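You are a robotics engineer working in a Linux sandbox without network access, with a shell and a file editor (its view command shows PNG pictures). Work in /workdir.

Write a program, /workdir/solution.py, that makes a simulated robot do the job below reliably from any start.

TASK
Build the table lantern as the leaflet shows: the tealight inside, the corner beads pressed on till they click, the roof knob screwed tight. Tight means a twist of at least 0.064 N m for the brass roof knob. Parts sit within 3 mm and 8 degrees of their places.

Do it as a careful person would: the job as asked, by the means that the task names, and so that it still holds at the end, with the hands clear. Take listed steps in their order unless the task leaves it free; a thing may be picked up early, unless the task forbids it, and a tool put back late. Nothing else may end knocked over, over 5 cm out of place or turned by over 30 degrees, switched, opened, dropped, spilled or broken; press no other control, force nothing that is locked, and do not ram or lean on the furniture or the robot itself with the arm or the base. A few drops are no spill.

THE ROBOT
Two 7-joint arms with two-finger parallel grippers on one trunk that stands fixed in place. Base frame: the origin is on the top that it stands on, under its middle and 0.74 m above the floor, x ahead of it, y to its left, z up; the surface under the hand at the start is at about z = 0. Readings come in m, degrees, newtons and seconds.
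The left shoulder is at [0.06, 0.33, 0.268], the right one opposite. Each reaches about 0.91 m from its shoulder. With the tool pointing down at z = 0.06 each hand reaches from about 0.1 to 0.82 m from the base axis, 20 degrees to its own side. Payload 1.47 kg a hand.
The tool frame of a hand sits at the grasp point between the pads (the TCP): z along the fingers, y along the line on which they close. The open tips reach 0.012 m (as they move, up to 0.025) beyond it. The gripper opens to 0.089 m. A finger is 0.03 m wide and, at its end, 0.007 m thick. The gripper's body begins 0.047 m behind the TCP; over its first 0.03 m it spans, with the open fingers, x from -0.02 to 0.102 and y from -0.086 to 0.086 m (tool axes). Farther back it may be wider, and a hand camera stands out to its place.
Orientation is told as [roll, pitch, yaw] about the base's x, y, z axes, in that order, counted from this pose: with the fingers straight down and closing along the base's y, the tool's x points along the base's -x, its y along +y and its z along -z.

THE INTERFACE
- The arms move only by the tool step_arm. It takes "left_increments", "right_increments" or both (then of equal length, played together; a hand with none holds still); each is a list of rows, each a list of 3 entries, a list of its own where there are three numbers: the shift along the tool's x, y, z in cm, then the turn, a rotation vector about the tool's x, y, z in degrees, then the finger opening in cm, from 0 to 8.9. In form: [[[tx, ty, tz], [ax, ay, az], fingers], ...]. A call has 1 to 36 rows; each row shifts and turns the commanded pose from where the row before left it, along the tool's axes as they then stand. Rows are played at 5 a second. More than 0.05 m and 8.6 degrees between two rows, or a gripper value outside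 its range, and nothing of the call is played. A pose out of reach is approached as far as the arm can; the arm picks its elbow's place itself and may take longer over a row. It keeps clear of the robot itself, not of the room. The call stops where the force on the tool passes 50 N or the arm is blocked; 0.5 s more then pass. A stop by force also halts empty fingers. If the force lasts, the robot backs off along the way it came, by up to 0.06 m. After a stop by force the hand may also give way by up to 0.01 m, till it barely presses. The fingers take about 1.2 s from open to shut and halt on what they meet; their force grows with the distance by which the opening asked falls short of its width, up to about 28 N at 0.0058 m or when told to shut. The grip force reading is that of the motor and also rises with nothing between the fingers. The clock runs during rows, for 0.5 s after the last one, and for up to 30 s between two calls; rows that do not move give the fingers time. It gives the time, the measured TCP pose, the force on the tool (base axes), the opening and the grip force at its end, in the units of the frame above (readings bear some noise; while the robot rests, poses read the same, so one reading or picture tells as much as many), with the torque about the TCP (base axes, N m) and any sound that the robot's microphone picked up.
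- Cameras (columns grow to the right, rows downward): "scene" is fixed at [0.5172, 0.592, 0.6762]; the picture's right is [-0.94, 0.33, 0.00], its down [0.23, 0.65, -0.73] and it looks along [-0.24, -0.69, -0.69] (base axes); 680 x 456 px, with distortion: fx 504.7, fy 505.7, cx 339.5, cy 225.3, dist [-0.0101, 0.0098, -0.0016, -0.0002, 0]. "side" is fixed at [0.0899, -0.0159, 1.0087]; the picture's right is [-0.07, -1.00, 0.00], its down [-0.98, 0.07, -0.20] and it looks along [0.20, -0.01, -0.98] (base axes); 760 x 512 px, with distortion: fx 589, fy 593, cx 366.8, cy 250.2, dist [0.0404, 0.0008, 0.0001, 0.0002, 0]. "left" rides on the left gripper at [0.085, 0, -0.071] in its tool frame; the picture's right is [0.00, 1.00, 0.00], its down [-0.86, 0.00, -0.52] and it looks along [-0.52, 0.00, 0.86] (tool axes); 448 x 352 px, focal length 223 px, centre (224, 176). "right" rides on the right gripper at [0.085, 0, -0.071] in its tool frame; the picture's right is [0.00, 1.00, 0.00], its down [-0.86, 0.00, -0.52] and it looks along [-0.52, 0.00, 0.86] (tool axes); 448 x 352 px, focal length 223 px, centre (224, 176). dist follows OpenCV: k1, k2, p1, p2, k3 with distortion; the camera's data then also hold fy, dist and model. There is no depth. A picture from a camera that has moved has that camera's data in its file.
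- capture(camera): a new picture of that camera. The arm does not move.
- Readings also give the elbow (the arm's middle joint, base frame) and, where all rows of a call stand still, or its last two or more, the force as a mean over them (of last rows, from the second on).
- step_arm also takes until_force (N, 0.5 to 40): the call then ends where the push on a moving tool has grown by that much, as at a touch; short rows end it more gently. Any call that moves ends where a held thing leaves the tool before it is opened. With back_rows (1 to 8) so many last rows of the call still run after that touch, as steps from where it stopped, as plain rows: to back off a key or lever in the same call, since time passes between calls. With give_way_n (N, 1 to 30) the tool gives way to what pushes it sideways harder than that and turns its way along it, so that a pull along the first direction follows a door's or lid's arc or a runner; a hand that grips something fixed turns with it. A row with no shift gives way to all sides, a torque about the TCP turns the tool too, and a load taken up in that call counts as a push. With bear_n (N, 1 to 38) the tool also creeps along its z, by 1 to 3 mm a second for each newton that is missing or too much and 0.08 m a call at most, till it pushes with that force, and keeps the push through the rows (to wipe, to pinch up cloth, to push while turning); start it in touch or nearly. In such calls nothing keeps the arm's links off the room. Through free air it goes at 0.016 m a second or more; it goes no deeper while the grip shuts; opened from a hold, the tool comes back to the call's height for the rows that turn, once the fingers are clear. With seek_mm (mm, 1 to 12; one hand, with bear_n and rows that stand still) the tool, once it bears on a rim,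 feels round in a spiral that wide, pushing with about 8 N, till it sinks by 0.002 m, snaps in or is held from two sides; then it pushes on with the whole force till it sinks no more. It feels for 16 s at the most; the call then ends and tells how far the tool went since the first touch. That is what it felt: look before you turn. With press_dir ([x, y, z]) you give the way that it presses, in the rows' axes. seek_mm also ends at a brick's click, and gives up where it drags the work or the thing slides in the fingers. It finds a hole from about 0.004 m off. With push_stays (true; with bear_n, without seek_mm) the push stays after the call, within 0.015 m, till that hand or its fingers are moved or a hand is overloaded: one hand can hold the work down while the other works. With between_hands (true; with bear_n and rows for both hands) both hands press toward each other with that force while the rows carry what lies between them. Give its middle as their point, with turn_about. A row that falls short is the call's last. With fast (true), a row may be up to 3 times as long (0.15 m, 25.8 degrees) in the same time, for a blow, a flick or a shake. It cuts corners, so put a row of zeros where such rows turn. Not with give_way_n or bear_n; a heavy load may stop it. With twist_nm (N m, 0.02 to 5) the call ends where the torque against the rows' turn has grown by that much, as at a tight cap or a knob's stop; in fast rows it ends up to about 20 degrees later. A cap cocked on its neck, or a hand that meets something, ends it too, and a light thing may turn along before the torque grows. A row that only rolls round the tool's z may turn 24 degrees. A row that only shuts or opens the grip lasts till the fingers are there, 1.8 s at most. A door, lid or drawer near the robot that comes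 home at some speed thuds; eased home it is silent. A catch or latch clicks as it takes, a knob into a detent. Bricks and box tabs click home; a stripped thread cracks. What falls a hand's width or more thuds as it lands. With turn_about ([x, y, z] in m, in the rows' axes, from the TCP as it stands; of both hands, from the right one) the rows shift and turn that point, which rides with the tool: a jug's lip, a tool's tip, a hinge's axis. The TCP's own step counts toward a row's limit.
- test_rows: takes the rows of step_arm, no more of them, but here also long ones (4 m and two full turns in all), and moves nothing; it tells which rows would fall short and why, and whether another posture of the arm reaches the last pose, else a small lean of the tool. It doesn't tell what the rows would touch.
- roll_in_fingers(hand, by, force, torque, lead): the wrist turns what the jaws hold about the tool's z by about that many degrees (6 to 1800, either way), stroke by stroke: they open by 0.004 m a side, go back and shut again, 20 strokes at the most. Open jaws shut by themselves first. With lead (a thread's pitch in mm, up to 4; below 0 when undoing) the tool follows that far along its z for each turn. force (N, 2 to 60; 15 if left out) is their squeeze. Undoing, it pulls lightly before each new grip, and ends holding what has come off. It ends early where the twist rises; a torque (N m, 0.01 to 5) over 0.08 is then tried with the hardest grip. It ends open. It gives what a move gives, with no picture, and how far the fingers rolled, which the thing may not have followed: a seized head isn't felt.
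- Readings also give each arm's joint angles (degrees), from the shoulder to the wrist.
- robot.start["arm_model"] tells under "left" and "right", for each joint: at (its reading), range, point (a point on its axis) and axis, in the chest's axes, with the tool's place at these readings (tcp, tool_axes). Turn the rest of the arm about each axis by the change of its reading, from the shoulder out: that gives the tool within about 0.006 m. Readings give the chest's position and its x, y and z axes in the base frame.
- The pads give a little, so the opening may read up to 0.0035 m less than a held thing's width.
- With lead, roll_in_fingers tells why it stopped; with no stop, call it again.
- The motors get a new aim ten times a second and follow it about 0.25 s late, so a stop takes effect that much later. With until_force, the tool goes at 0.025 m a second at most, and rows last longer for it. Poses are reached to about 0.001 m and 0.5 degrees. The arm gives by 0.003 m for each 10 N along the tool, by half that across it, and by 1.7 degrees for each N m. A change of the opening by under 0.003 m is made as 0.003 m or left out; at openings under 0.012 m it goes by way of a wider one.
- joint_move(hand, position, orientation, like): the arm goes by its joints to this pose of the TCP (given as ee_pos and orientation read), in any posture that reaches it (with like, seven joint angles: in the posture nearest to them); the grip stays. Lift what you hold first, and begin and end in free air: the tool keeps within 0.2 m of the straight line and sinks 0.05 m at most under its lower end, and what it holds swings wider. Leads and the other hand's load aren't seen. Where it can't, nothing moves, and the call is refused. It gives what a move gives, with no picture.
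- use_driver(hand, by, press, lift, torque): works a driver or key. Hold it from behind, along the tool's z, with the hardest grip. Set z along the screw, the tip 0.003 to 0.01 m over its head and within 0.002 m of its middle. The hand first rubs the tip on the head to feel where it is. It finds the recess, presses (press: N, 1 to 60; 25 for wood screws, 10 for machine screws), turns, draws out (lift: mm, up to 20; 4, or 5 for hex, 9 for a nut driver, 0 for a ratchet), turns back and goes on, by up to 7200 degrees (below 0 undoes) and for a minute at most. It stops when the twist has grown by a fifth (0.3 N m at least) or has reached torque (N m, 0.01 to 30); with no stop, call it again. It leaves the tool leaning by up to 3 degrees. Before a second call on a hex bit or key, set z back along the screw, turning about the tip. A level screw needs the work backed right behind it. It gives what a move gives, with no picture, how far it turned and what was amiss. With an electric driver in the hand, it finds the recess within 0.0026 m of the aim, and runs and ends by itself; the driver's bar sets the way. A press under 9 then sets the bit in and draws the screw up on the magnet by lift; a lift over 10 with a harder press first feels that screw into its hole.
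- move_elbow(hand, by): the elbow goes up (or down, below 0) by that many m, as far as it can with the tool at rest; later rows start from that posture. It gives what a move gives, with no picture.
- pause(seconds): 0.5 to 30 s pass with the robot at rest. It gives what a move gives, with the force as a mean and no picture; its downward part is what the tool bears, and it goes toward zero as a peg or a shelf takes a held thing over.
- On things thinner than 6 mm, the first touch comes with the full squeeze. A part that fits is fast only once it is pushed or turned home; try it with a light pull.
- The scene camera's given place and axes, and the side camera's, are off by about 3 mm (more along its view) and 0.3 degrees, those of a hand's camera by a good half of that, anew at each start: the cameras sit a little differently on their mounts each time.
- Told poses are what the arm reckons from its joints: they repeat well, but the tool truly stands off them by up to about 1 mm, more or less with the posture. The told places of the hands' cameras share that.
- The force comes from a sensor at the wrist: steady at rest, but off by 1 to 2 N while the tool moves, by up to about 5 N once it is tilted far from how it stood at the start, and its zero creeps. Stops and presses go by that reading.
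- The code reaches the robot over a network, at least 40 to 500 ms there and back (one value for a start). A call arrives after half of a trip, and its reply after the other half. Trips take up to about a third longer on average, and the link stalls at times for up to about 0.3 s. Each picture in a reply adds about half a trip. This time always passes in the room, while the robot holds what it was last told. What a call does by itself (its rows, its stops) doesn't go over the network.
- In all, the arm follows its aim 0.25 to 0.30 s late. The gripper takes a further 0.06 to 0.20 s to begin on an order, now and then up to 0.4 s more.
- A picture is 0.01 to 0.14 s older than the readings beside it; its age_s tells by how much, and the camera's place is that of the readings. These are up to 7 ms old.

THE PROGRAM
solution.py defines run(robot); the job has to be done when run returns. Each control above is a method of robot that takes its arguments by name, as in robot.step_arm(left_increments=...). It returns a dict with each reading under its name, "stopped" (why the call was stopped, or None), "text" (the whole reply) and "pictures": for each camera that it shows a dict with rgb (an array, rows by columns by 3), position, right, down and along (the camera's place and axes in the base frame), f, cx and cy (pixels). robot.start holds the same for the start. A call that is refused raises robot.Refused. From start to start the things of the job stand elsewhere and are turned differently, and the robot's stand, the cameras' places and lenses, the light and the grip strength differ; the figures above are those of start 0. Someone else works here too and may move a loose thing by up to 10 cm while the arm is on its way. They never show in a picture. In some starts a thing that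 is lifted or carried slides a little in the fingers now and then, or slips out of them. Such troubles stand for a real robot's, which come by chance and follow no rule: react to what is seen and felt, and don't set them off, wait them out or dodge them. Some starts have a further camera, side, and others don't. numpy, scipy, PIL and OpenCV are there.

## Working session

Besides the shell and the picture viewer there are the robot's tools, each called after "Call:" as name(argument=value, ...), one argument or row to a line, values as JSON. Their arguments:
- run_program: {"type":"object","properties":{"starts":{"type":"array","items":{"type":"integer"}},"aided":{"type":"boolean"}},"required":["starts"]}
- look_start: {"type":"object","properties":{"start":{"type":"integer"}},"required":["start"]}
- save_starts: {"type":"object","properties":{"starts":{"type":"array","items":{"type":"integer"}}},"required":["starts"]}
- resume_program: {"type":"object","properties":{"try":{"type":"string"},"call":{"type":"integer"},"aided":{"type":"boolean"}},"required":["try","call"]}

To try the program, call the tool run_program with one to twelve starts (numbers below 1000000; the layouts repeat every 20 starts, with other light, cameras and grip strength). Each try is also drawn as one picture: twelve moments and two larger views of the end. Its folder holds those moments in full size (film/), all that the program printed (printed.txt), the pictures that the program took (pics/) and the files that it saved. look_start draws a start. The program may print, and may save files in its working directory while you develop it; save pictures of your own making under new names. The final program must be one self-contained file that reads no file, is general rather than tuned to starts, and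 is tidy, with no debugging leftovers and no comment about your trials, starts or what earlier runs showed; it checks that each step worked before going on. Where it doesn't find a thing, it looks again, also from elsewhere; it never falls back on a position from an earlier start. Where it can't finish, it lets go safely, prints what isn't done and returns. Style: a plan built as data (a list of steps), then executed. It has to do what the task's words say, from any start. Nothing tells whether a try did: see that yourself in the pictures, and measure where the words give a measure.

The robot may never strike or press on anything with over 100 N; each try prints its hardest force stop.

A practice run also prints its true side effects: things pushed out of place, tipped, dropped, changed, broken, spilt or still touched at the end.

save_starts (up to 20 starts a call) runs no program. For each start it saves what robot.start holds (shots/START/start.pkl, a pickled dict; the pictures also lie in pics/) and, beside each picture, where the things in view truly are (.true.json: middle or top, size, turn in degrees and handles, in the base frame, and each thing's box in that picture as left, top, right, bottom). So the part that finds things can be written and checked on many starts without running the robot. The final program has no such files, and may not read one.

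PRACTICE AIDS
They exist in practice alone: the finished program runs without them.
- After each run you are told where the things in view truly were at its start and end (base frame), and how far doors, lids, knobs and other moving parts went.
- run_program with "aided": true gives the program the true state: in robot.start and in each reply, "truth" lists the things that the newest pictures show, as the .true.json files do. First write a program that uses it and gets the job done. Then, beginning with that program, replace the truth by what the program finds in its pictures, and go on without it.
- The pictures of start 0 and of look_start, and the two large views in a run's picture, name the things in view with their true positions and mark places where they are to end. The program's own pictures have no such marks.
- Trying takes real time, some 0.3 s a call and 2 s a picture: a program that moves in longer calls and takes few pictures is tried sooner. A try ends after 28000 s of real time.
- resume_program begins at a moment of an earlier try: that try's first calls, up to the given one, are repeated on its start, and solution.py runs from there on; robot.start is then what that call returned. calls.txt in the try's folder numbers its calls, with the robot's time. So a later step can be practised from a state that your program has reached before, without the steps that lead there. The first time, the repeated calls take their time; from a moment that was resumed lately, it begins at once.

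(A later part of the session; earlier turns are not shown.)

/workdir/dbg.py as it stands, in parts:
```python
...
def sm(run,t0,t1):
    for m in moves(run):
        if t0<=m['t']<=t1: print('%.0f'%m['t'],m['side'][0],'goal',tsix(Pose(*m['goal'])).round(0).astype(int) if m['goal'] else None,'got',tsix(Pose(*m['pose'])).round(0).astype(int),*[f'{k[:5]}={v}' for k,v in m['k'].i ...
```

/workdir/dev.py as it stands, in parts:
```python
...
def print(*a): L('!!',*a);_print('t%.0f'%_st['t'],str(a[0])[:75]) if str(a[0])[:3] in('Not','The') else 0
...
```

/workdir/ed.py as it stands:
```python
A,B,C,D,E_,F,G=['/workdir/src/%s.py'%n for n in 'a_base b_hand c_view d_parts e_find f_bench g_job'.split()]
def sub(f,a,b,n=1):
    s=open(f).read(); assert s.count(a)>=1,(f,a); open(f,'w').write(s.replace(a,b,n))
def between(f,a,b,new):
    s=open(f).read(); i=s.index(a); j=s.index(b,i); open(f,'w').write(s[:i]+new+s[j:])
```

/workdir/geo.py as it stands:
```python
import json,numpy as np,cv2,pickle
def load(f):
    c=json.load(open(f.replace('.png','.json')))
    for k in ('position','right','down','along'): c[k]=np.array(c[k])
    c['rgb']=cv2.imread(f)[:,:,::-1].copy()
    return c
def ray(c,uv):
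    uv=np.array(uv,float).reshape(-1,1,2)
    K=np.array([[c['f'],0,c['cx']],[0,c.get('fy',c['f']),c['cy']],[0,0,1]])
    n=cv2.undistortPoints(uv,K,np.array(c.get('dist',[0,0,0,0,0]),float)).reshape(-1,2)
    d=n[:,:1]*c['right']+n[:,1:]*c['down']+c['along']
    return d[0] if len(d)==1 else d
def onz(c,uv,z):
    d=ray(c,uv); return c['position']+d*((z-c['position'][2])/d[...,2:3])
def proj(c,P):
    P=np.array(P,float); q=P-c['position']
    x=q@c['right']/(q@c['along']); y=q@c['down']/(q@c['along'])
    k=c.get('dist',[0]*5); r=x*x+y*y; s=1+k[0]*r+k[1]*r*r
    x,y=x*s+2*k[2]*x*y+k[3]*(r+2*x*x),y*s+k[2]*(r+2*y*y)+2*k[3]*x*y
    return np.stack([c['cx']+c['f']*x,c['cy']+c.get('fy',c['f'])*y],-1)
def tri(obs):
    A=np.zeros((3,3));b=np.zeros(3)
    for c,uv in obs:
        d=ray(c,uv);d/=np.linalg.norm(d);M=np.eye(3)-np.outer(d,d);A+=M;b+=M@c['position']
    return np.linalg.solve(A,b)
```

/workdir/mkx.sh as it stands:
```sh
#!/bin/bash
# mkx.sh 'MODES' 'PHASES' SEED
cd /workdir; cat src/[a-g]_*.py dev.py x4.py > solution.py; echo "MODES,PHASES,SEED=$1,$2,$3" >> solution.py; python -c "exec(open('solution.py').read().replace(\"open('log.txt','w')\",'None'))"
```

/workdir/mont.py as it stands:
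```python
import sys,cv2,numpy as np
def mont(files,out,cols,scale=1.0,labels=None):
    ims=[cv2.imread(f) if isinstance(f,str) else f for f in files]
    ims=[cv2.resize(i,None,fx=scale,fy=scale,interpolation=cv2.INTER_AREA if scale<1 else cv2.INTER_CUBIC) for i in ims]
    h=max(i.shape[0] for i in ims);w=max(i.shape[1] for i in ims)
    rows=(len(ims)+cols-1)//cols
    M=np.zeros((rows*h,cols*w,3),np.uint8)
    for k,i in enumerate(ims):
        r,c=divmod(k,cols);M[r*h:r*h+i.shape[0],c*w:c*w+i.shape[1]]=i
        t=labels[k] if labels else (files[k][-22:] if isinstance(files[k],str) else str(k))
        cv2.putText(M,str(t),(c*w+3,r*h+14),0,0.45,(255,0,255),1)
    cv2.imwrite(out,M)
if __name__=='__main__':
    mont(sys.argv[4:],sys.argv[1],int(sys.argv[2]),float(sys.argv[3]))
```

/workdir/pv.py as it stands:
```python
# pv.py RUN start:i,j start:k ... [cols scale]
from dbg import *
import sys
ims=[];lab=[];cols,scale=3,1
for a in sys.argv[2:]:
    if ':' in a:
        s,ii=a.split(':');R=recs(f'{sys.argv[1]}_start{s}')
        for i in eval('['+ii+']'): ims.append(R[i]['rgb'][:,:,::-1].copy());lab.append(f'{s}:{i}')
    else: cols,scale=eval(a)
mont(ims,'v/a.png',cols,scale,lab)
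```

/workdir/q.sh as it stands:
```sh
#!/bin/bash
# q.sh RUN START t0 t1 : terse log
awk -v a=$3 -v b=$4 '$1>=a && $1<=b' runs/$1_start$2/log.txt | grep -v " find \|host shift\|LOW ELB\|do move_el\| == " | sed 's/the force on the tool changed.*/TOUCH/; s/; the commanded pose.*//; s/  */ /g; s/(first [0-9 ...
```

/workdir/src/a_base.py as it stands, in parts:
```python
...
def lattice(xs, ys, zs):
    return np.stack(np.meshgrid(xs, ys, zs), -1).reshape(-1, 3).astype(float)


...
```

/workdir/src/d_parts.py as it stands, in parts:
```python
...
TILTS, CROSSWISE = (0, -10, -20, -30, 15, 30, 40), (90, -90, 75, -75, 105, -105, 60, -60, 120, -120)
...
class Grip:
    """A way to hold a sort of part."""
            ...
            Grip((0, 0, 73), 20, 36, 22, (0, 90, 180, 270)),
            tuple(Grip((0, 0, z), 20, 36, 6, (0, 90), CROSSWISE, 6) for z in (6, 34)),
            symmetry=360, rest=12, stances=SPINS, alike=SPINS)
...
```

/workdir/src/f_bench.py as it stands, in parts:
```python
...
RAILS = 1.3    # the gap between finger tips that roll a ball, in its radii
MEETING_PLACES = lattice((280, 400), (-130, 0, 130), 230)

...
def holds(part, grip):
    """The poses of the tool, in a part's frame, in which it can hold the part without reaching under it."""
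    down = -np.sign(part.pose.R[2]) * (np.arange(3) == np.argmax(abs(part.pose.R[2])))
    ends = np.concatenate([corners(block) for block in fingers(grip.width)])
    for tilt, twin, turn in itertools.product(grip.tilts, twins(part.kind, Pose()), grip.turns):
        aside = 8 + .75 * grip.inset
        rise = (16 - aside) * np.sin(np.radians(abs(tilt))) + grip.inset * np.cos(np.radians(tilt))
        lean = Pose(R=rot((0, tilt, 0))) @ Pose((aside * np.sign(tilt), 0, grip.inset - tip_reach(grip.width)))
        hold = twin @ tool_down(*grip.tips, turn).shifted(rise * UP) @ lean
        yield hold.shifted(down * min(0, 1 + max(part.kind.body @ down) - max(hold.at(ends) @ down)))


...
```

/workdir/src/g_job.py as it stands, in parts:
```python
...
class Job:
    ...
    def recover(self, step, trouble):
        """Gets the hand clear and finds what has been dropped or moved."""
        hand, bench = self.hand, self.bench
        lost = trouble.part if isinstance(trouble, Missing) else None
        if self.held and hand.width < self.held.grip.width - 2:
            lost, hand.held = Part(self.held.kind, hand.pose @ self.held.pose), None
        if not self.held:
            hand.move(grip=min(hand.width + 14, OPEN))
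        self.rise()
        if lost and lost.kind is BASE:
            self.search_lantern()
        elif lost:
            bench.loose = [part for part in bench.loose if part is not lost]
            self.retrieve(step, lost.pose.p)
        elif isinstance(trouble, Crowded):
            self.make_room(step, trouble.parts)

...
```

```bash
cd /workdir && ./q.sh 036 0 60 1000 | grep -v "lantern \[\|held \[\|lower"
```

```text
#9  87 part post [1.79 -1.45 -179.62] s0.93  
 87 choose l post c[477.6 272. 62. ] lean 0 z[0. 0. 1.] y[1. 0.09 0. ]  tilt 0/0 w20)
#10  95 part post [-0.33 0.83 -0.72] s0.99  
#11  101 part post [-0.64 0.08 0.26] s0.94  
 106 DROP post carry row 6 [406. 128. 252.]
 110 !! the post has left the fingers
#16 #17  160 locate 2 post c[461.3 53.4 16.7] lean 89 z[-0.22 0.97 0.02] y[-0.02 -0.02 1. ] s0.82 
#18 #19 #20 #21  200 locate 4 post c[461.2 52.7 11. ] lean 90 z[-0.22 0.98 -0. ] y[-0.03 -0. 1. ] s0.92 
 212 choose l post c[481. 216.3 62. ] lean 0 z[0. 0. 1.] y[-1. -0.09 0. ]  tilt 0/0 w20)
#22  220 part post [1.54 -2.44 -87.87] s0.95  
 220 choose l post c[483.3 218. 62. ] lean 0 z[0. 0. 1.] y[-0.12 0.99 0. ]  tilt 0/0 w20)
#23  222 part post [-0.69 0.14 -4.44] s0.95  
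#24  228 part post [0.28 -0.38 2.6 ] s0.91  
#26  248 seat [0.89] 
 248 RESULT post 1 onto its rod OK 208 s
 248 choose l post c[485.7 162.5 62. ] lean 0 z[0. 0. 1.] y[-1. -0.09 0. ]  tilt 0/0 w20)
#27  256 part post [2.01 -1.29 179.49] s0.96  
 256 choose l post c[486.8 164.6 62. ] lean 0 z[0. 0. 1.] y[1. 0.08 0. ]  tilt 0/0 w20)
#28  263 part post [0.44 0.6 0.96] s0.99  
#29  269 part post [0.44 -0.15 -0.06] s0.89  
 274 DROP post carry row 12 [361. 162. 252.]
 280 !! the post has left the fingers
#30 #31  291 locate 2 post c[420.8 111.6 15.5] lean 90 z[-0.19 0.98 0.01] y[-0.04 -0.02 1. ] s0.88 
#32 #33 #34 #35  332 locate 4 post c[420.6 111.7 10.5] lean 90 z[-0.19 0.98 0. ] y[-0.01 -0. 1. ] s0.98 
 332 choose l post c[420.6 111.7 10.5] lean 90 z[0.19 -0.98 -0. ] y[0.01 0. -1. ]  tilt 15/105 w20)
#36  343 part post [-0.28 -0.08 -0.01] s0.98  
#37  348 part post [0.22 -0.09 -0.06] s1.00  
#38  364 part post [0.37 -0.56 179.83] s0.91  
#39  372 part post [0.28 0.02 -0.13] s0.76  
 386 !! the post is not where it was
#40 #41  400 locate 2 post c[-31.8 201.8 62.2] lean 0 z[0. 0. 1.] y[-1. -0.04 0. ] s0.50 
#42 #43 #44 #45  426 locate 4 None s0.45 
#46 #47 #48 #49 #50  465 locate 5 post c[221. -455. 129.9] lean 93 z[-1. -0.02 -0.05] y[0.01 0.84 -0.54] s0.95 
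#51 #52 #53 #54  487 locate 4 None s0.69 
#55 #56 #57 #58 #59  521 locate 5 post c[362.2 152.1 62.3] lean 0 z[0. 0. 1.] y[-0.99 0.15 0. ] s0.53 
#60 #61 #62 #63  544 locate 4 None s0.50 
#64 #65 #66 #67 #68  580 locate 5 post c[262.9 79.5 64.4] lean 0 z[0. 0. 1.] y[-0.95 -0.33 0. ] s0.44 
#69 #70 #71 #72  606 locate 4 None s0.47 
 606 !! the post is nowhere to be seen
 606 RESULT post 2 onto its rod FAILED 357 s
 619 choose r post c[490.3 108.7 62. ] lean 0 z[0. 0. 1.] y[-1. -0.09 0. ]  tilt 0/0 w20)
#73  628 part post [2.44 -2.01 -89.68] s1.00  
 628 choose r post c[492.1 111.3 62. ] lean 0 z[0. 0. 1.] y[-0.09 1. 0. ]  tilt 0/0 w20)
#74  630 part post [0.52 0.11 -0.28] s1.00  
#75  636 part post [-1.06 0.06 0.06] s0.99  
 642 DROP post carry row 14 [364. -68. 251.]
 648 !! the post has left the fingers
#76 #77  661 locate 2 post c[432.6 -29.1 16.3] lean 87 z[-0.92 -0.39 0.05] y[0.39 -0.92 0. ] s0.93 
#78 #79 #80 #81  702 locate 4 post c[432.7 -29.1 10.9] lean 90 z[-0.92 -0.4 -0.01] y[0.4 -0.92 0. ] s0.84 
 702 choose FAIL
 702 !! the post is out of reach
#82 #83 #84 #85 #86  741 room [318.89 31.41 -0.16 -0. -0.06 3.97] -> [318.89 31.41 -0.16 -0. -0.06 3.97] FAIL
 741 !! moving the lantern does not bring it within reach
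 741 RESULT post 3 onto its rod FAILED 122 s
 741 barred left [163. 110. 32.] yaw 60 tilt 15
 760 set_down [180. 130. 10. -79.85 49.35 63.43] 
 779 choose l post c[180. 180. 10.] lean 90 z[0. 1. 0.] y[-0. 0. -1.]  tilt 0/90 w20)
#88  790 part post [0.64 0.11 -0. ] s0.98  
#89  797 part post [-0.01 -0.52 0.01] s0.98  
 802 DROP post carry row 27 [309. 172. 258.]
 811 !! the post has left the fingers
#90 #91  826 locate 2 post c[285.9 130.2 27.7] lean 92 z[0.14 0.99 -0.04] y[-0.18 -0.01 -0.98] s0.75 
#92 #93 #94 #95  865 locate 4 post c[282.9 96. 29.4] lean 74 z[-0.1 -0.96 0.27] y[0.99 -0.09 0.06] s0.69 
 865 choose l post c[282.9 96. 29.4] lean 74 z[-0.1 -0.96 0.27] y[0.99 -0.09 0.06]  tilt 16/90 w20)
#96  876 part post [0.4 0.03 -0.01] s0.86  
#97  882 part post [0.34 -0.43 0.02] s0.89  
#98  898 part post [-1.67 0.31 179.93] s0.92  
#99  903 part post [0.27 0.41 0.06] s0.97  
 919 barred right [372. -15. 111.] yaw 94 tilt 0
 919 barred right [340. -260. 97.] yaw -60 tilt 0
 919 barred right [320. -180. 97.] yaw -60 tilt 0
 942 set_down [160. -20. 0. 0. 0. -180.] 
 942 choose r post c[160. -20. 50.] lean 0 z[0. 0. 1.] y[-0. -1. 0.]  tilt 0/0 w20)
#101  954 part post [-1.45 -0.89 0.52] s1.00  
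#102  960 part post [-0.09 -0.36 -0.5 ] s0.99  
#104  982 seat [0.86] 
 982 RESULT post 4 onto its rod OK 202 s
 989 real 822 s
```

```bash
cd /workdir && ./q.sh 036 3 60 1000 | grep -v "lantern \["
```

```text
#9  89 part post [4.45 0.86 -90.21] s1.00  
 89 choose r post c[475.7 125.6 62. ] lean 0 z[0. 0. 1.] y[0.11 0.99 0. ]  tilt 0/0 w20)
#10  91 part post [0.17 -0.02 0.06] s1.00  
#11  97 part post [-0.83 -0.19 -0.16] s0.89  
 102 DROP post carry row 0 [462. 36. 252.]
 107 !! the post has left the fingers
#16 #17  159 locate 2 post c[406.7 97.1 16.1] lean 83 z[0.99 0. 0.12] y[-0.12 0. 0.99] s0.83 
#18 #19 #20 #21  200 locate 4 post c[406.9 96.7 17.3] lean 82 z[0.99 0.01 0.14] y[-0.14 0.02 0.99] s0.88 
 200 choose l post c[406.9 96.7 17.3] lean 82 z[0.99 0.01 0.14] y[-0.14 0.02 0.99]  tilt 23/105 w20)
#22  214 part post [0.09 -0.01 -0.01] s0.86  
#23  219 part post [0.25 -0.24 -0.01] s0.89  
#24  236 part post [0.63 0.05 -0.03] s0.92  
#25  242 part post [0.06 -0.25 0.15] s0.96  
#26  259 held [-0.21 -0.32 0.5 -0.33 0.34 0.01] s0.94  
 267 lower -0.7 off [0.1 -0.47] F [0.2 1.0 0.2] ) stop
#27  271 seat [0.71] 
 271 RESULT post 1 onto its rod OK 228 s
 280 choose l post c[481.7 174.8 62. ] lean 0 z[0. 0. 1.] y[-0.99 0.1 0. ]  tilt 0/0 w20)
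#28  289 part post [4.46 0.99 179.7 ] s1.00  
 289 choose l post c[481.1 179.4 62. ] lean 0 z[0. 0. 1.] y[0.99 -0.11 0. ]  tilt 0/0 w20)
#29  296 part post [0.02 -0.51 0.17] s0.92  
#30  302 part post [0.15 0.24 -0.11] s0.97  
 308 DROP post carry row 5 [419. 100. 251.]
 312 !! the post has left the fingers
#31 #32  323 locate 2 post c[335.5 151.2 20. ] lean 88 z[0.85 -0.53 0.04] y[-0.51 -0.79 0.35] s0.78 
#33 #34 #35 #36  364 locate 4 post c[335.5 151.3 10.7] lean 90 z[-0.85 0.53 -0. ] y[0.53 0.85 0.02] s0.84 
 364 choose l post c[335.5 151.3 10.7] lean 90 z[0.85 -0.53 0. ] y[-0.53 -0.85 -0.02]  tilt 1/90 w20)
#37  378 part post [-0.16 -0.36 -0.02] s0.95  
#38  384 part post [-0.12 0.01 -0.14] s0.98  
#39  400 part post [0.02 -0.4 0. ] s0.87  
#40  406 part post [0.42 -0.27 -0.07] s0.98  
#41  427 held [-0.11 -0.34 0.11 -0.25 0.08 0.27] s0.90  
 435 lower -0.4 off [0.65 0.5 ] F [-0.2 0.3 0.2] ) stop
#42  439 seat [0.93] 
 439 RESULT post 2 onto its rod OK 168 s
 439 choose r post c[464.8 13.7 62. ] lean 0 z[0. 0. 1.] y[-0.99 0.1 0. ]  tilt 0/0 w20)
#43  445 part post [5.41 0.74 -89.47] s0.99  
 445 choose r post c[464.7 19.2 62. ] lean 0 z[0. 0. 1.] y[0.09 1. 0. ]  tilt 0/0 w20)
#44  455 part post [-0.12 -0.89 -1.21] s1.00  
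#45  461 part post [-0.67 -0.13 -0.03] s1.00  
 467 DROP post carry row 16 [262. 3. 252.]
 473 !! the post has left the fingers
#46 #47  488 locate 2 post c[232.6 -75.9 13.6] lean 90 z[-0.04 1. 0. ] y[0.13 0.01 -0.99] s0.83 
#48 #49 #50 #51  530 locate 4 post c[232.1 -76.8 10.6] lean 90 z[-0.04 1. 0. ] y[1. 0.04 0.03] s0.94 
 530 choose r post c[232.1 -76.8 10.6] lean 90 z[-0.04 1. 0. ] y[1. 0.04 0.03]  tilt 2/90 w20)
#52  545 part post [-0.13 -0.06 -0.02] s1.00  
#53  551 part post [-0.35 -0.33 -0.02] s0.84  
#54  566 part post [-0. -0.04 89.94] s0.98  
#55  572 part post [-0.13 -0.47 -0.17] s0.93  
#56  595 held [-0.01 -0.08 -0.3 -0.03 -0.16 -0.05] s0.83  
 604 lower 0.1 off [0.85 -0.02] F [0.2 0.0 0.7] ) stop
#57  608 seat [0.94] 
 608 RESULT post 3 onto its rod OK 169 s
 608 choose l post c[470.4 67.4 62. ] lean 0 z[0. 0. 1.] y[-0.99 0.1 0. ]  tilt 0/0 w20)
#58  614 part post [4.7 1.55 -176.9 ] s0.98  
 614 choose l post c[469.4 72.3 62. ] lean 0 z[0. 0. 1.] y[1. -0.05 0. ]  tilt 0/0 w20)
#59  621 part post [-0.21 -0.03 0.5 ] s0.96  
#60  628 part post [-0.15 -0.16 -0.18] s0.99  
 633 DROP post carry row 5 [429. -141. 252.]
 637 !! the post has left the fingers
#61 #62  650 locate 2 post c[502.7 -199.4 10.1] lean 90 z[-0.18 0.98 0.01] y[0.08 0.01 1. ] s0.83 
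#63 #64 #65 #66  699 locate 4 post c[503.4 -198.6 11.2] lean 90 z[-0.18 0.98 -0. ] y[0.01 0.01 1. ] s0.84 
 699 choose r post c[503.4 -198.6 11.2] lean 90 z[0.18 -0.98 0. ] y[-0.01 -0.01 -1. ]  tilt 15/105 w20)
#67  716 part post [0.32 0.19 0.04] s0.98  
#68  722 part post [0.23 0.04 0.06] s0.93  
#69  739 part post [-0.26 0.21 90.1 ] s0.99  
#70  745 part post [0.02 0.01 0.22] s0.97  
#71  770 held [-0.31 0.08 -0.04 0.05 -0.04 -0.15] s0.86  
 778 lower 0.3 off [0.57 0.31] F [0.3 0.1 0.8] ) stop
#72  782 seat [0.86] 
 782 RESULT post 4 onto its rod OK 174 s
 790 real 585 s
```

```bash
cd /workdir && python -c "
from dbg import *
sm('036_start0',355,392)
print()
sm('036_start3',226,252)
" && python pv.py 036 0:38,39,40,78 3:24,25 3,1.2
```

```text
357 l goal [ 400  131  256    0  -52 -110] got [ 401  130  257    0  -53 -110]  F [0.3, 0.4, 0.2] w 20 q7 60
357 l goal [ 400  131  256    0  -52 -110] got [ 401  131  256    0  -53 -110]  F [0.3, 0.0, 0.1] w 20 q7 60
358 r goal [ 139 -639  380    0    0 -160] got [ 139 -639  380    0    0 -160]  F [0.1, 0.0, -0.2] w 89 q7 -108
364 r goal [346 -18 351  52   0 -20] got [347 -18 349  52   0 -20] grip=36  F [-0.2, -0.7, -1.8] w 36 q7 -172
364 r goal [346 -18 351  52   0 -20] got [347 -17 350  52   0 -20] grip=36  F [-0.4, -0.4, -1.7] w 36 q7 -172
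365 r goal [347 -18 350  52   0 -20] got [347 -17 350  52   0 -20]  F [-0.3, -0.5, -1.7] w 36 q7 -172
366 r goal [359  17 399  52   0 -20] got [360  17 399  52   0 -20]  F [-0.7, -0.6, -1.7] w 36 q7 -166
367 r goal [359  17 399  52   0 -20] got [359  17 399  52   0 -20]  F [-0.3, -0.6, -1.7] w 36 q7 -166
372 r goal [386  92 338  52   0 -20] got [387  92 337  52   0 -20] until=4.0  F [-0.2, -0.4, -1.8] w 36 q7 -169
373 r goal None got [387  92 337  52   0 -20] grip=0  F [0.0, -0.5, -1.7] w 0 q7 -169
375 r goal None got [387  92 337  52   0 -20] grip=17.0  F [-0.3, -0.4, -1.7] w 17 q7 -169
379 r goal [362  25 393  52   0 -20] got [362  25 392  52   0 -20] until=6.0  F [-0.2, -0.6, -1.9] w 17 q7 -166
380 r goal [362  25 392  52   0 -20] got [362  25 392  52   0 -20]  F [-0.3, -0.5, -2.0] w 17 q7 -166
385 r goal [ 140 -640  380    0    0 -160] got [ 140 -641  381    0    0 -160]  F [0.3, -0.1, 0.1] w 17 q7 -108
386 r goal [ 140 -640  380    0    0 -160] got [ 140 -640  380    0    0 -160]  F [0.4, 0.0, 0.0] w 17 q7 -108
387 l goal [ 400  131  260    0  -53 -110] got [ 401  131  259    0  -53 -110] until=25  F [0.6, -0.2, 0.1] w 20 q7 60
388 l goal [ 401  131  260    0  -53 -110] got [ 401  131  259    0  -53 -110]  F [0.6, -0.2, 0.0] w 20 q7 60

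228 l goal [407 110 273   0  52 110] got [408 110 273   0  52 110]  F [0.4, 0.1, -0.4] w 20 q7 -28
229 l goal [407 110 273   0  52 110] got [408 110 274   0  52 110]  F [0.3, 0.2, -0.2] w 20 q7 -27
230 r goal [ 140 -640  380    0    0 -160] got [ 140 -640  380    0    0 -160]  F [0.2, 0.5, -0.2] w 14 q7 -80
235 r goal [427  57 390   0  52 -70] got [426  58 390   0  52 -70] grip=36  F [0.3, 0.6, 0.0] w 36 q7 -98
236 r goal [427  57 390   0  52 -70] got [426  58 390   0  52 -70] grip=36  F [0.3, 0.6, -0.1] w 36 q7 -98
237 r goal [427  62 397   0  53 -70] got [426  61 397   0  53 -70]  F [0.3, 0.4, 0.0] w 36 q7 -97
242 r goal [427  62 297   0  53 -70] got [426  62 296   0  53 -69] until=4.0  F [0.3, 0.6, 0.0] w 36 q7 -108
243 r goal None got [426  61 296   0  53 -69] grip=0  F [0.2, 0.5, 0.0] w 20 q7 -108
245 l goal None got [408 110 274   0  52 110] grip=37.0  F [0.4, 0.1, 0.3] w 37 q7 -28
249 l goal [383 177 328   0  52 110] got [383 177 328   0  52 110] until=6.0  F [0.6, 0.2, 0.1] w 37 q7 -31
250 l goal [383 177 328   0  52 110] got [383 177 328   0  52 110]  F [0.6, 0.0, 0.2] w 37 q7 -31
```

View /workdir/v/a.png

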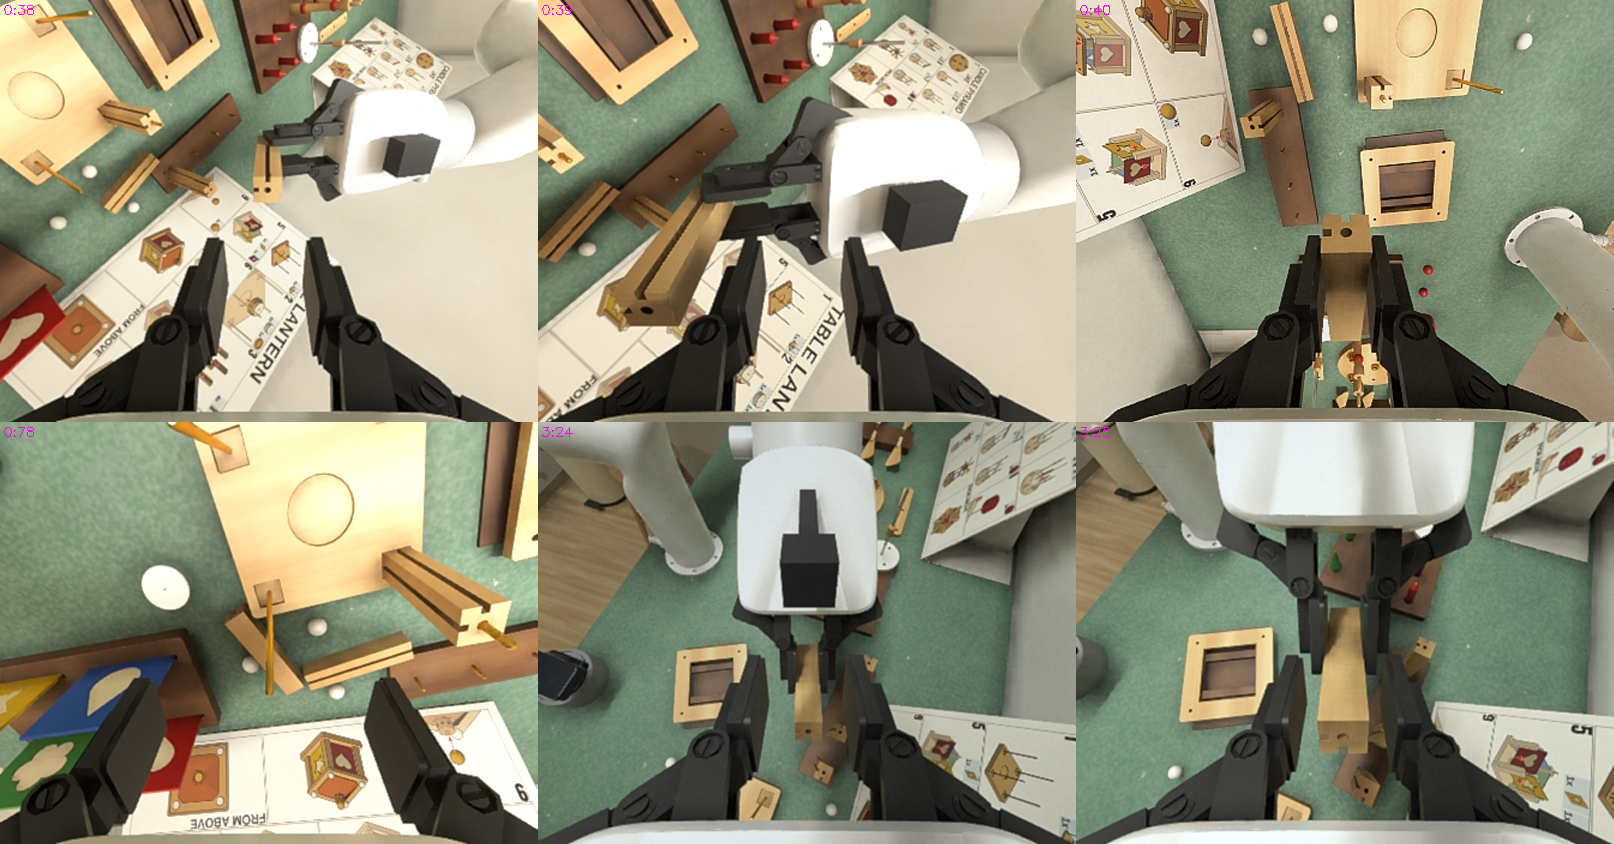

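```bash
cd /workdir && python - <<'EOF'
from ed import *
sub(F,'''    """The poses of the tool, in a part's frame, in which it can hold the part without reaching under it."""
    down = -np.sign(part.pose.R[2]) * (np.arange(3) == np.argmax(abs(part.pose.R[2])))
''','''    """The poses of the tool, in a part's frame, in which it can hold the part without touching what that lies on."""
    lies = part.pose.p[2] < MEETING_HEIGHT - 40
    down = -np.sign(part.pose.R[2]) * (np.arange(3) == np.argmax(abs(part.pose.R[2]))) * lies
''')
sub(F,'''MEETING_PLACES = lattice((280, 400), (-130, 0, 130), 230)''','''MEETING_HEIGHT = 230.0
MEETING_PLACES = lattice((280, 400), (-130, 0, 130), MEETING_HEIGHT)''')
sub(G,'''        elif lost:
            bench.loose''','''        elif lost and not self.held:
            bench.loose''')
sub(D,'''tuple(Grip((0, 0, z), 20, 36, 6, (0, 90), CROSSWISE, 6) for z in (6, 34))''','''tuple(Grip((0, 0, z), 20, 27, 6, (0, 90), CROSSWISE, 6) for z in (6, 20, 34, 50))''')
EOF
./mkx.sh "['post PANEL']" "['carry','carry','hover']" 1
```

```text
(no output)
```

Call:
run_program(
  starts=[1,2,4,5,6],
  aided=true,
)

```text
start 1: the program ran to its end; ended at 1545 s after 792 calls; force stops 0; side effects: none; picture: runs/037_start1/film.png
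truly, at the start (base frame, m): lantern base middle [0.331, 0.036, 0.066], turned -100.0 degrees; brass tealight dish middle [0.316, -0.155, 0.007], turned 72.0 degrees; tealight middle [0.089, -0.012, 0.009], turned 70.0 degrees; grooved post middle [0.475, 0.262, 0.062], turned 89.0 degrees; grooved post middle [0.474, 0.208, 0.062], turned 179.0 degrees; grooved post middle [0.473, 0.154, 0.062], turned 89.0 degrees; grooved post middle [0.473, 0.1, 0.062], turned 179.0 degrees; red window panel middle [0.494, -0.157, 0.052], turned -90.0 degrees; yellow window panel middle [0.414, -0.273, 0.052], turned -90.0 degrees; green window panel middle [0.494, -0.273, 0.052], turned -90.0 degrees; blue window panel middle [0.414, -0.157, 0.052], turned -90.0 degrees; square frame middle [0.296, 0.237, 0.019], turned -83.0 degrees; copper roof middle [0.255, -0.255, 0.029], turned 9.0 degrees; white corner bead middle [0.403, 0.203, 0.008], turned 38.0 degrees; white corner bead middle [0.272, -0.074, 0.008], turned -171.0 degrees; white corner bead middle [0.346, -0.097, 0.008], turned 172.0 degrees
truly, at the end (base frame, m): lantern base middle [0.333, 0.034, 0.066], turned -99.0 degrees; brass tealight dish middle [0.316, -0.155, 0.007], turned 72.0 degrees; tealight middle [0.089, -0.012, 0.009], turned 70.0 degrees; grooved post middle [0.39, 0.076, 0.064], turned 173.0 degrees; grooved post middle [0.291, 0.091, 0.064], turned -97.0 degrees; grooved post middle [0.276, -0.008, 0.064], turned -9.0 degrees; grooved post middle [0.375, -0.023, 0.064], turned 81.0 degrees; red window panel middle [0.283, 0.042, 0.066], turned -99.0 degrees; yellow window panel middle [0.325, -0.015, 0.066], turned -9.0 degrees; green window panel middle [0.382, 0.027, 0.066], turned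 81.0 degrees; blue window panel middle [0.341, 0.084, 0.066], turned -9.0 degrees; square frame middle [0.296, 0.237, 0.019], turned -83.0 degrees; copper roof middle [0.253, -0.255, 0.029], turned 7.0 degrees; white corner bead middle [0.403, 0.203, 0.008], turned 38.0 degrees; white corner bead middle [0.332, -0.052, 0.008], turned -165.0 degrees; white corner bead middle [0.368, -0.091, 0.008], turned -74.0 degrees
pa+ pa+ pa+ pa+

start 2: the program ran to its end; ended at 1313 s after 697 calls; force stops 1, the hardest at 50 N; side effects: none; picture: runs/037_start2/film.png
truly, at the start (base frame, m): lantern base middle [0.344, -0.007, 0.066], turned -6.0 degrees; brass tealight dish middle [0.105, -0.195, 0.007], turned 109.0 degrees; tealight middle [0.337, -0.367, 0.009], turned -35.0 degrees; grooved post middle [0.479, 0.246, 0.062], turned 86.0 degrees; grooved post middle [0.475, 0.192, 0.062], turned 176.0 degrees; grooved post middle [0.472, 0.138, 0.062], turned 86.0 degrees; grooved post middle [0.468, 0.084, 0.062], turned 176.0 degrees; red window panel middle [0.494, -0.157, 0.052], turned -90.0 degrees; yellow window panel middle [0.414, -0.273, 0.052], turned -90.0 degrees; green window panel middle [0.494, -0.273, 0.052], turned -90.0 degrees; blue window panel middle [0.414, -0.157, 0.052], turned -90.0 degrees; square frame middle [0.207, 0.2, 0.019], turned -67.0 degrees; copper roof middle [0.629, -0.289, 0.029], turned -92.0 degrees; white corner bead middle [0.569, 0.34, 0.008], turned -61.0 degrees; white corner bead middle [0.481, -0.056, 0.008], turned -101.0 degrees; white corner bead middle [0.242, -0.131, 0.008], turned -113.0 degrees
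truly, at the end (base frame, m): lantern base middle [0.344, -0.008, 0.066], turned -7.0 degrees; brass tealight dish middle [0.105, -0.195, 0.007], turned 109.0 degrees; tealight middle [0.337, -0.367, 0.009], turned -35.0 degrees; grooved post middle [0.399, 0.036, 0.064], turned 173.0 degrees; grooved post middle [0.3, 0.047, 0.064], turned -96.0 degrees; grooved post middle [0.388, -0.064, 0.064], turned 82.0 degrees; grooved post middle [0.288, -0.053, 0.064], turned -7.0 degrees; red window panel middle [0.294, -0.003, 0.066], turned 83.0 degrees; yellow window panel middle [0.338, -0.058, 0.066], turned 174.0 degrees; green window panel middle [0.394, -0.014, 0.066], turned 84.0 degrees; blue window panel middle [0.257, 0.087, 0.012], turned -58.0 degrees; square frame middle [0.207, 0.201, 0.019], turned -66.0 degrees; copper roof middle [0.629, -0.289, 0.029], turned -92.0 degrees; white corner bead middle [0.569, 0.34, 0.008], turned -61.0 degrees; white corner bead middle [0.481, -0.056, 0.008], turned -101.0 degrees; white corner bead middle [0.242, -0.131, 0.008], turned -113.0 degrees
pa- pa+ pa+ pa+

start 4: the program ran to its end; ended at 1807 s after 1148 calls; force stops 0; side effects: none; picture: runs/037_start4/film.png
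truly, at the start (base frame, m): lantern base middle [0.253, -0.306, 0.066], turned 95.0 degrees; brass tealight dish middle [0.446, -0.616, 0.007], turned -101.0 degrees; tealight middle [0.251, -0.502, 0.009], turned -35.0 degrees; grooved post middle [0.469, -0.004, 0.062], turned 92.0 degrees; grooved post middle [0.471, -0.057, 0.062], turned -178.0 degrees; grooved post middle [0.473, -0.111, 0.062], turned 92.0 degrees; grooved post middle [0.475, -0.165, 0.062], turned -178.0 degrees; red window panel middle [0.494, -0.397, 0.052], turned -88.0 degrees; yellow window panel middle [0.419, -0.516, 0.052], turned -88.0 degrees; green window panel middle [0.498, -0.513, 0.052], turned -88.0 degrees; blue window panel middle [0.414, -0.4, 0.052], turned -88.0 degrees; square frame middle [0.294, -0.053, 0.019], turned -103.0 degrees; copper roof middle [0.138, -0.507, 0.029], turned 83.0 degrees; white corner bead middle [0.431, -0.242, 0.008], turned -151.0 degrees; white corner bead middle [0.36, -0.469, 0.008], turned 142.0 degrees; white corner bead middle [0.387, -0.269, 0.008], turned -5.0 degrees
truly, at the end (base frame, m): lantern base middle [0.255, -0.347, 0.066], turned 107.0 degrees; brass tealight dish middle [0.446, -0.616, 0.007], turned -101.0 degrees; tealight middle [0.25, -0.502, 0.009], turned -36.0 degrees; grooved post middle [0.288, -0.284, 0.064], turned -165.0 degrees; grooved post middle [0.192, -0.313, 0.064], turned -73.0 degrees; grooved post middle [0.317, -0.38, 0.064], turned 109.0 degrees; grooved post middle [0.222, -0.409, 0.064], turned 107.0 degrees; red window panel middle [0.265, -0.469, 0.019], turned -114.0 degrees; yellow window panel middle [0.359, -0.2, 0.002], turned -30.0 degrees; green window panel middle [0.16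, 0.02, 0.002], turned 30.0 degrees; blue window panel middle [0.221, -0.357, 0.037], turned 107.0 degrees; square frame middle [0.294, -0.053, 0.019], turned -103.0 degrees; copper roof middle [0.138, -0.507, 0.029], turned 83.0 degrees; white corner bead middle [0.432, -0.243, 0.008], turned -150.0 degrees; white corner bead middle [0.248, -0.561, 0.008], turned 149.0 degrees; white corner bead middle [0.387, -0.269, 0.008], turned -5.0 degrees
pa- pa- pa- pa-

start 5: the program ran to its end; ended at 1805 s after 1087 calls; force stops 0; side effects: none; picture: runs/037_start5/film.png
truly, at the start (base frame, m): lantern base middle [0.359, 0.003, 0.066], turned -77.0 degrees; brass tealight dish middle [0.184, -0.058, 0.007], turned 141.0 degrees; tealight middle [0.481, 0.035, 0.009], turned -103.0 degrees; grooved post middle [0.463, 0.299, 0.062], turned 94.0 degrees; grooved post middle [0.467, 0.245, 0.062], turned -176.0 degrees; grooved post middle [0.471, 0.191, 0.062], turned 94.0 degrees; grooved post middle [0.474, 0.137, 0.062], turned -176.0 degrees; red window panel middle [0.474, -0.182, 0.052], turned -86.0 degrees; yellow window panel middle [0.403, -0.303, 0.052], turned -86.0 degrees; green window panel middle [0.483, -0.297, 0.052], turned -86.0 degrees; blue window panel middle [0.394, -0.188, 0.052], turned -86.0 degrees; square frame middle [0.33, 0.223, 0.019], turned -77.0 degrees; copper roof middle [0.221, -0.333, 0.029], turned -120.0 degrees; white corner bead middle [0.308, 0.34, 0.008], turned 159.0 degrees; white corner bead middle [0.496, -0.032, 0.008], turned -86.0 degrees; white corner bead middle [0.173, 0.186, 0.008], turned -51.0 degrees
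truly, at the end (base frame, m): lantern base middle [0.352, 0.074, 0.066], turned -87.0 degrees; brass tealight dish middle [0.183, -0.057, 0.007], turned 142.0 degrees; tealight middle [0.481, 0.035, 0.009], turned -103.0 degrees; grooved post middle [0.404, 0.027, 0.064], turned 93.0 degrees; grooved post middle [0.305, 0.021, 0.064], turned 3.0 degrees; grooved post middle [0.3, 0.122, 0.064], turned -86.0 degrees; grooved post middle [0.4, 0.127, 0.064], turned -177.0 degrees; red window panel middle [0.303, 0.071, 0.066], turned -87.0 degrees; yellow window panel middle [0.235, -0.078, 0.011], turned 16.0 degrees; green window panel middle [0.402, 0.077, 0.066], turned -87.0 degrees; blue window panel middle [0.35, 0.125, 0.066], turned 3.0 degrees; square frame middle [0.331, 0.225, 0.019], turned -77.0 degrees; copper roof middle [0.221, -0.333, 0.029], turned -120.0 degrees; white corner bead middle [0.308, 0.34, 0.008], turned 159.0 degrees; white corner bead middle [0.496, -0.032, 0.008], turned -86.0 degrees; white corner bead middle [0.173, 0.186, 0.008], turned -51.0 degrees
pa+ pa+ pa- pa+

start 6: the program ran to its end; ended at 1157 s after 718 calls; force stops 0; side effects: none; picture: runs/037_start6/film.png
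truly, at the start (base frame, m): lantern base middle [0.347, 0.01, 0.066], turned -90.0 degrees; brass tealight dish middle [0.289, -0.122, 0.007], turned 71.0 degrees; tealight middle [0.499, 0.001, 0.009], turned -69.0 degrees; grooved post middle [0.476, 0.275, 0.062], turned 89.0 degrees; grooved post middle [0.475, 0.221, 0.062], turned 179.0 degrees; grooved post middle [0.475, 0.167, 0.062], turned 89.0 degrees; grooved post middle [0.474, 0.113, 0.062], turned 179.0 degrees; red window panel middle [0.494, -0.157, 0.052], turned -90.0 degrees; yellow window panel middle [0.414, -0.273, 0.052], turned -90.0 degrees; green window panel middle [0.494, -0.273, 0.052], turned -90.0 degrees; blue window panel middle [0.414, -0.157, 0.052], turned -90.0 degrees; square frame middle [0.194, 0.196, 0.019], turned -123.0 degrees; copper roof middle [0.222, -0.327, 0.029], turned -44.0 degrees; white corner bead middle [0.367, -0.119, 0.008], turned 101.0 degrees; white corner bead middle [0.447, -0.061, 0.008], turned 6.0 degrees; white corner bead middle [0.147, -0.053, 0.008], turned -157.0 degrees
truly, at the end (base frame, m): lantern base middle [0.347, 0.01, 0.066], turned -90.0 degrees; brass tealight dish middle [0.289, -0.122, 0.007], turned 71.0 degrees; tealight middle [0.499, 0.001, 0.009], turned -70.0 degrees; grooved post middle [0.397, 0.06, 0.064], turned 180.0 degrees; grooved post middle [0.297, 0.061, 0.064], turned -90.0 degrees; grooved post middle [0.297, -0.04, 0.064], turned 0.0 degrees; grooved post middle [0.397, -0.04, 0.064], turned 89.0 degrees; red window panel middle [0.297, 0.01, 0.066], turned 90.0 degrees; yellow window panel middle [0.347, -0.04, 0.066], turned 180.0 degrees; green window panel middle [0.36, 0.26, 0.002], turned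 -180.0 degrees; blue window panel middle [0.347, 0.061, 0.066], turned 180.0 degrees; square frame middle [0.194, 0.196, 0.019], turned -123.0 degrees; copper roof middle [0.222, -0.327, 0.029], turned -44.0 degrees; white corner bead middle [0.367, -0.119, 0.008], turned 101.0 degrees; white corner bead middle [0.447, -0.06, 0.008], turned 6.0 degrees; white corner bead middle [0.146, -0.053, 0.008], turned -157.0 degrees
pa+ pa- pa+ pa+
```

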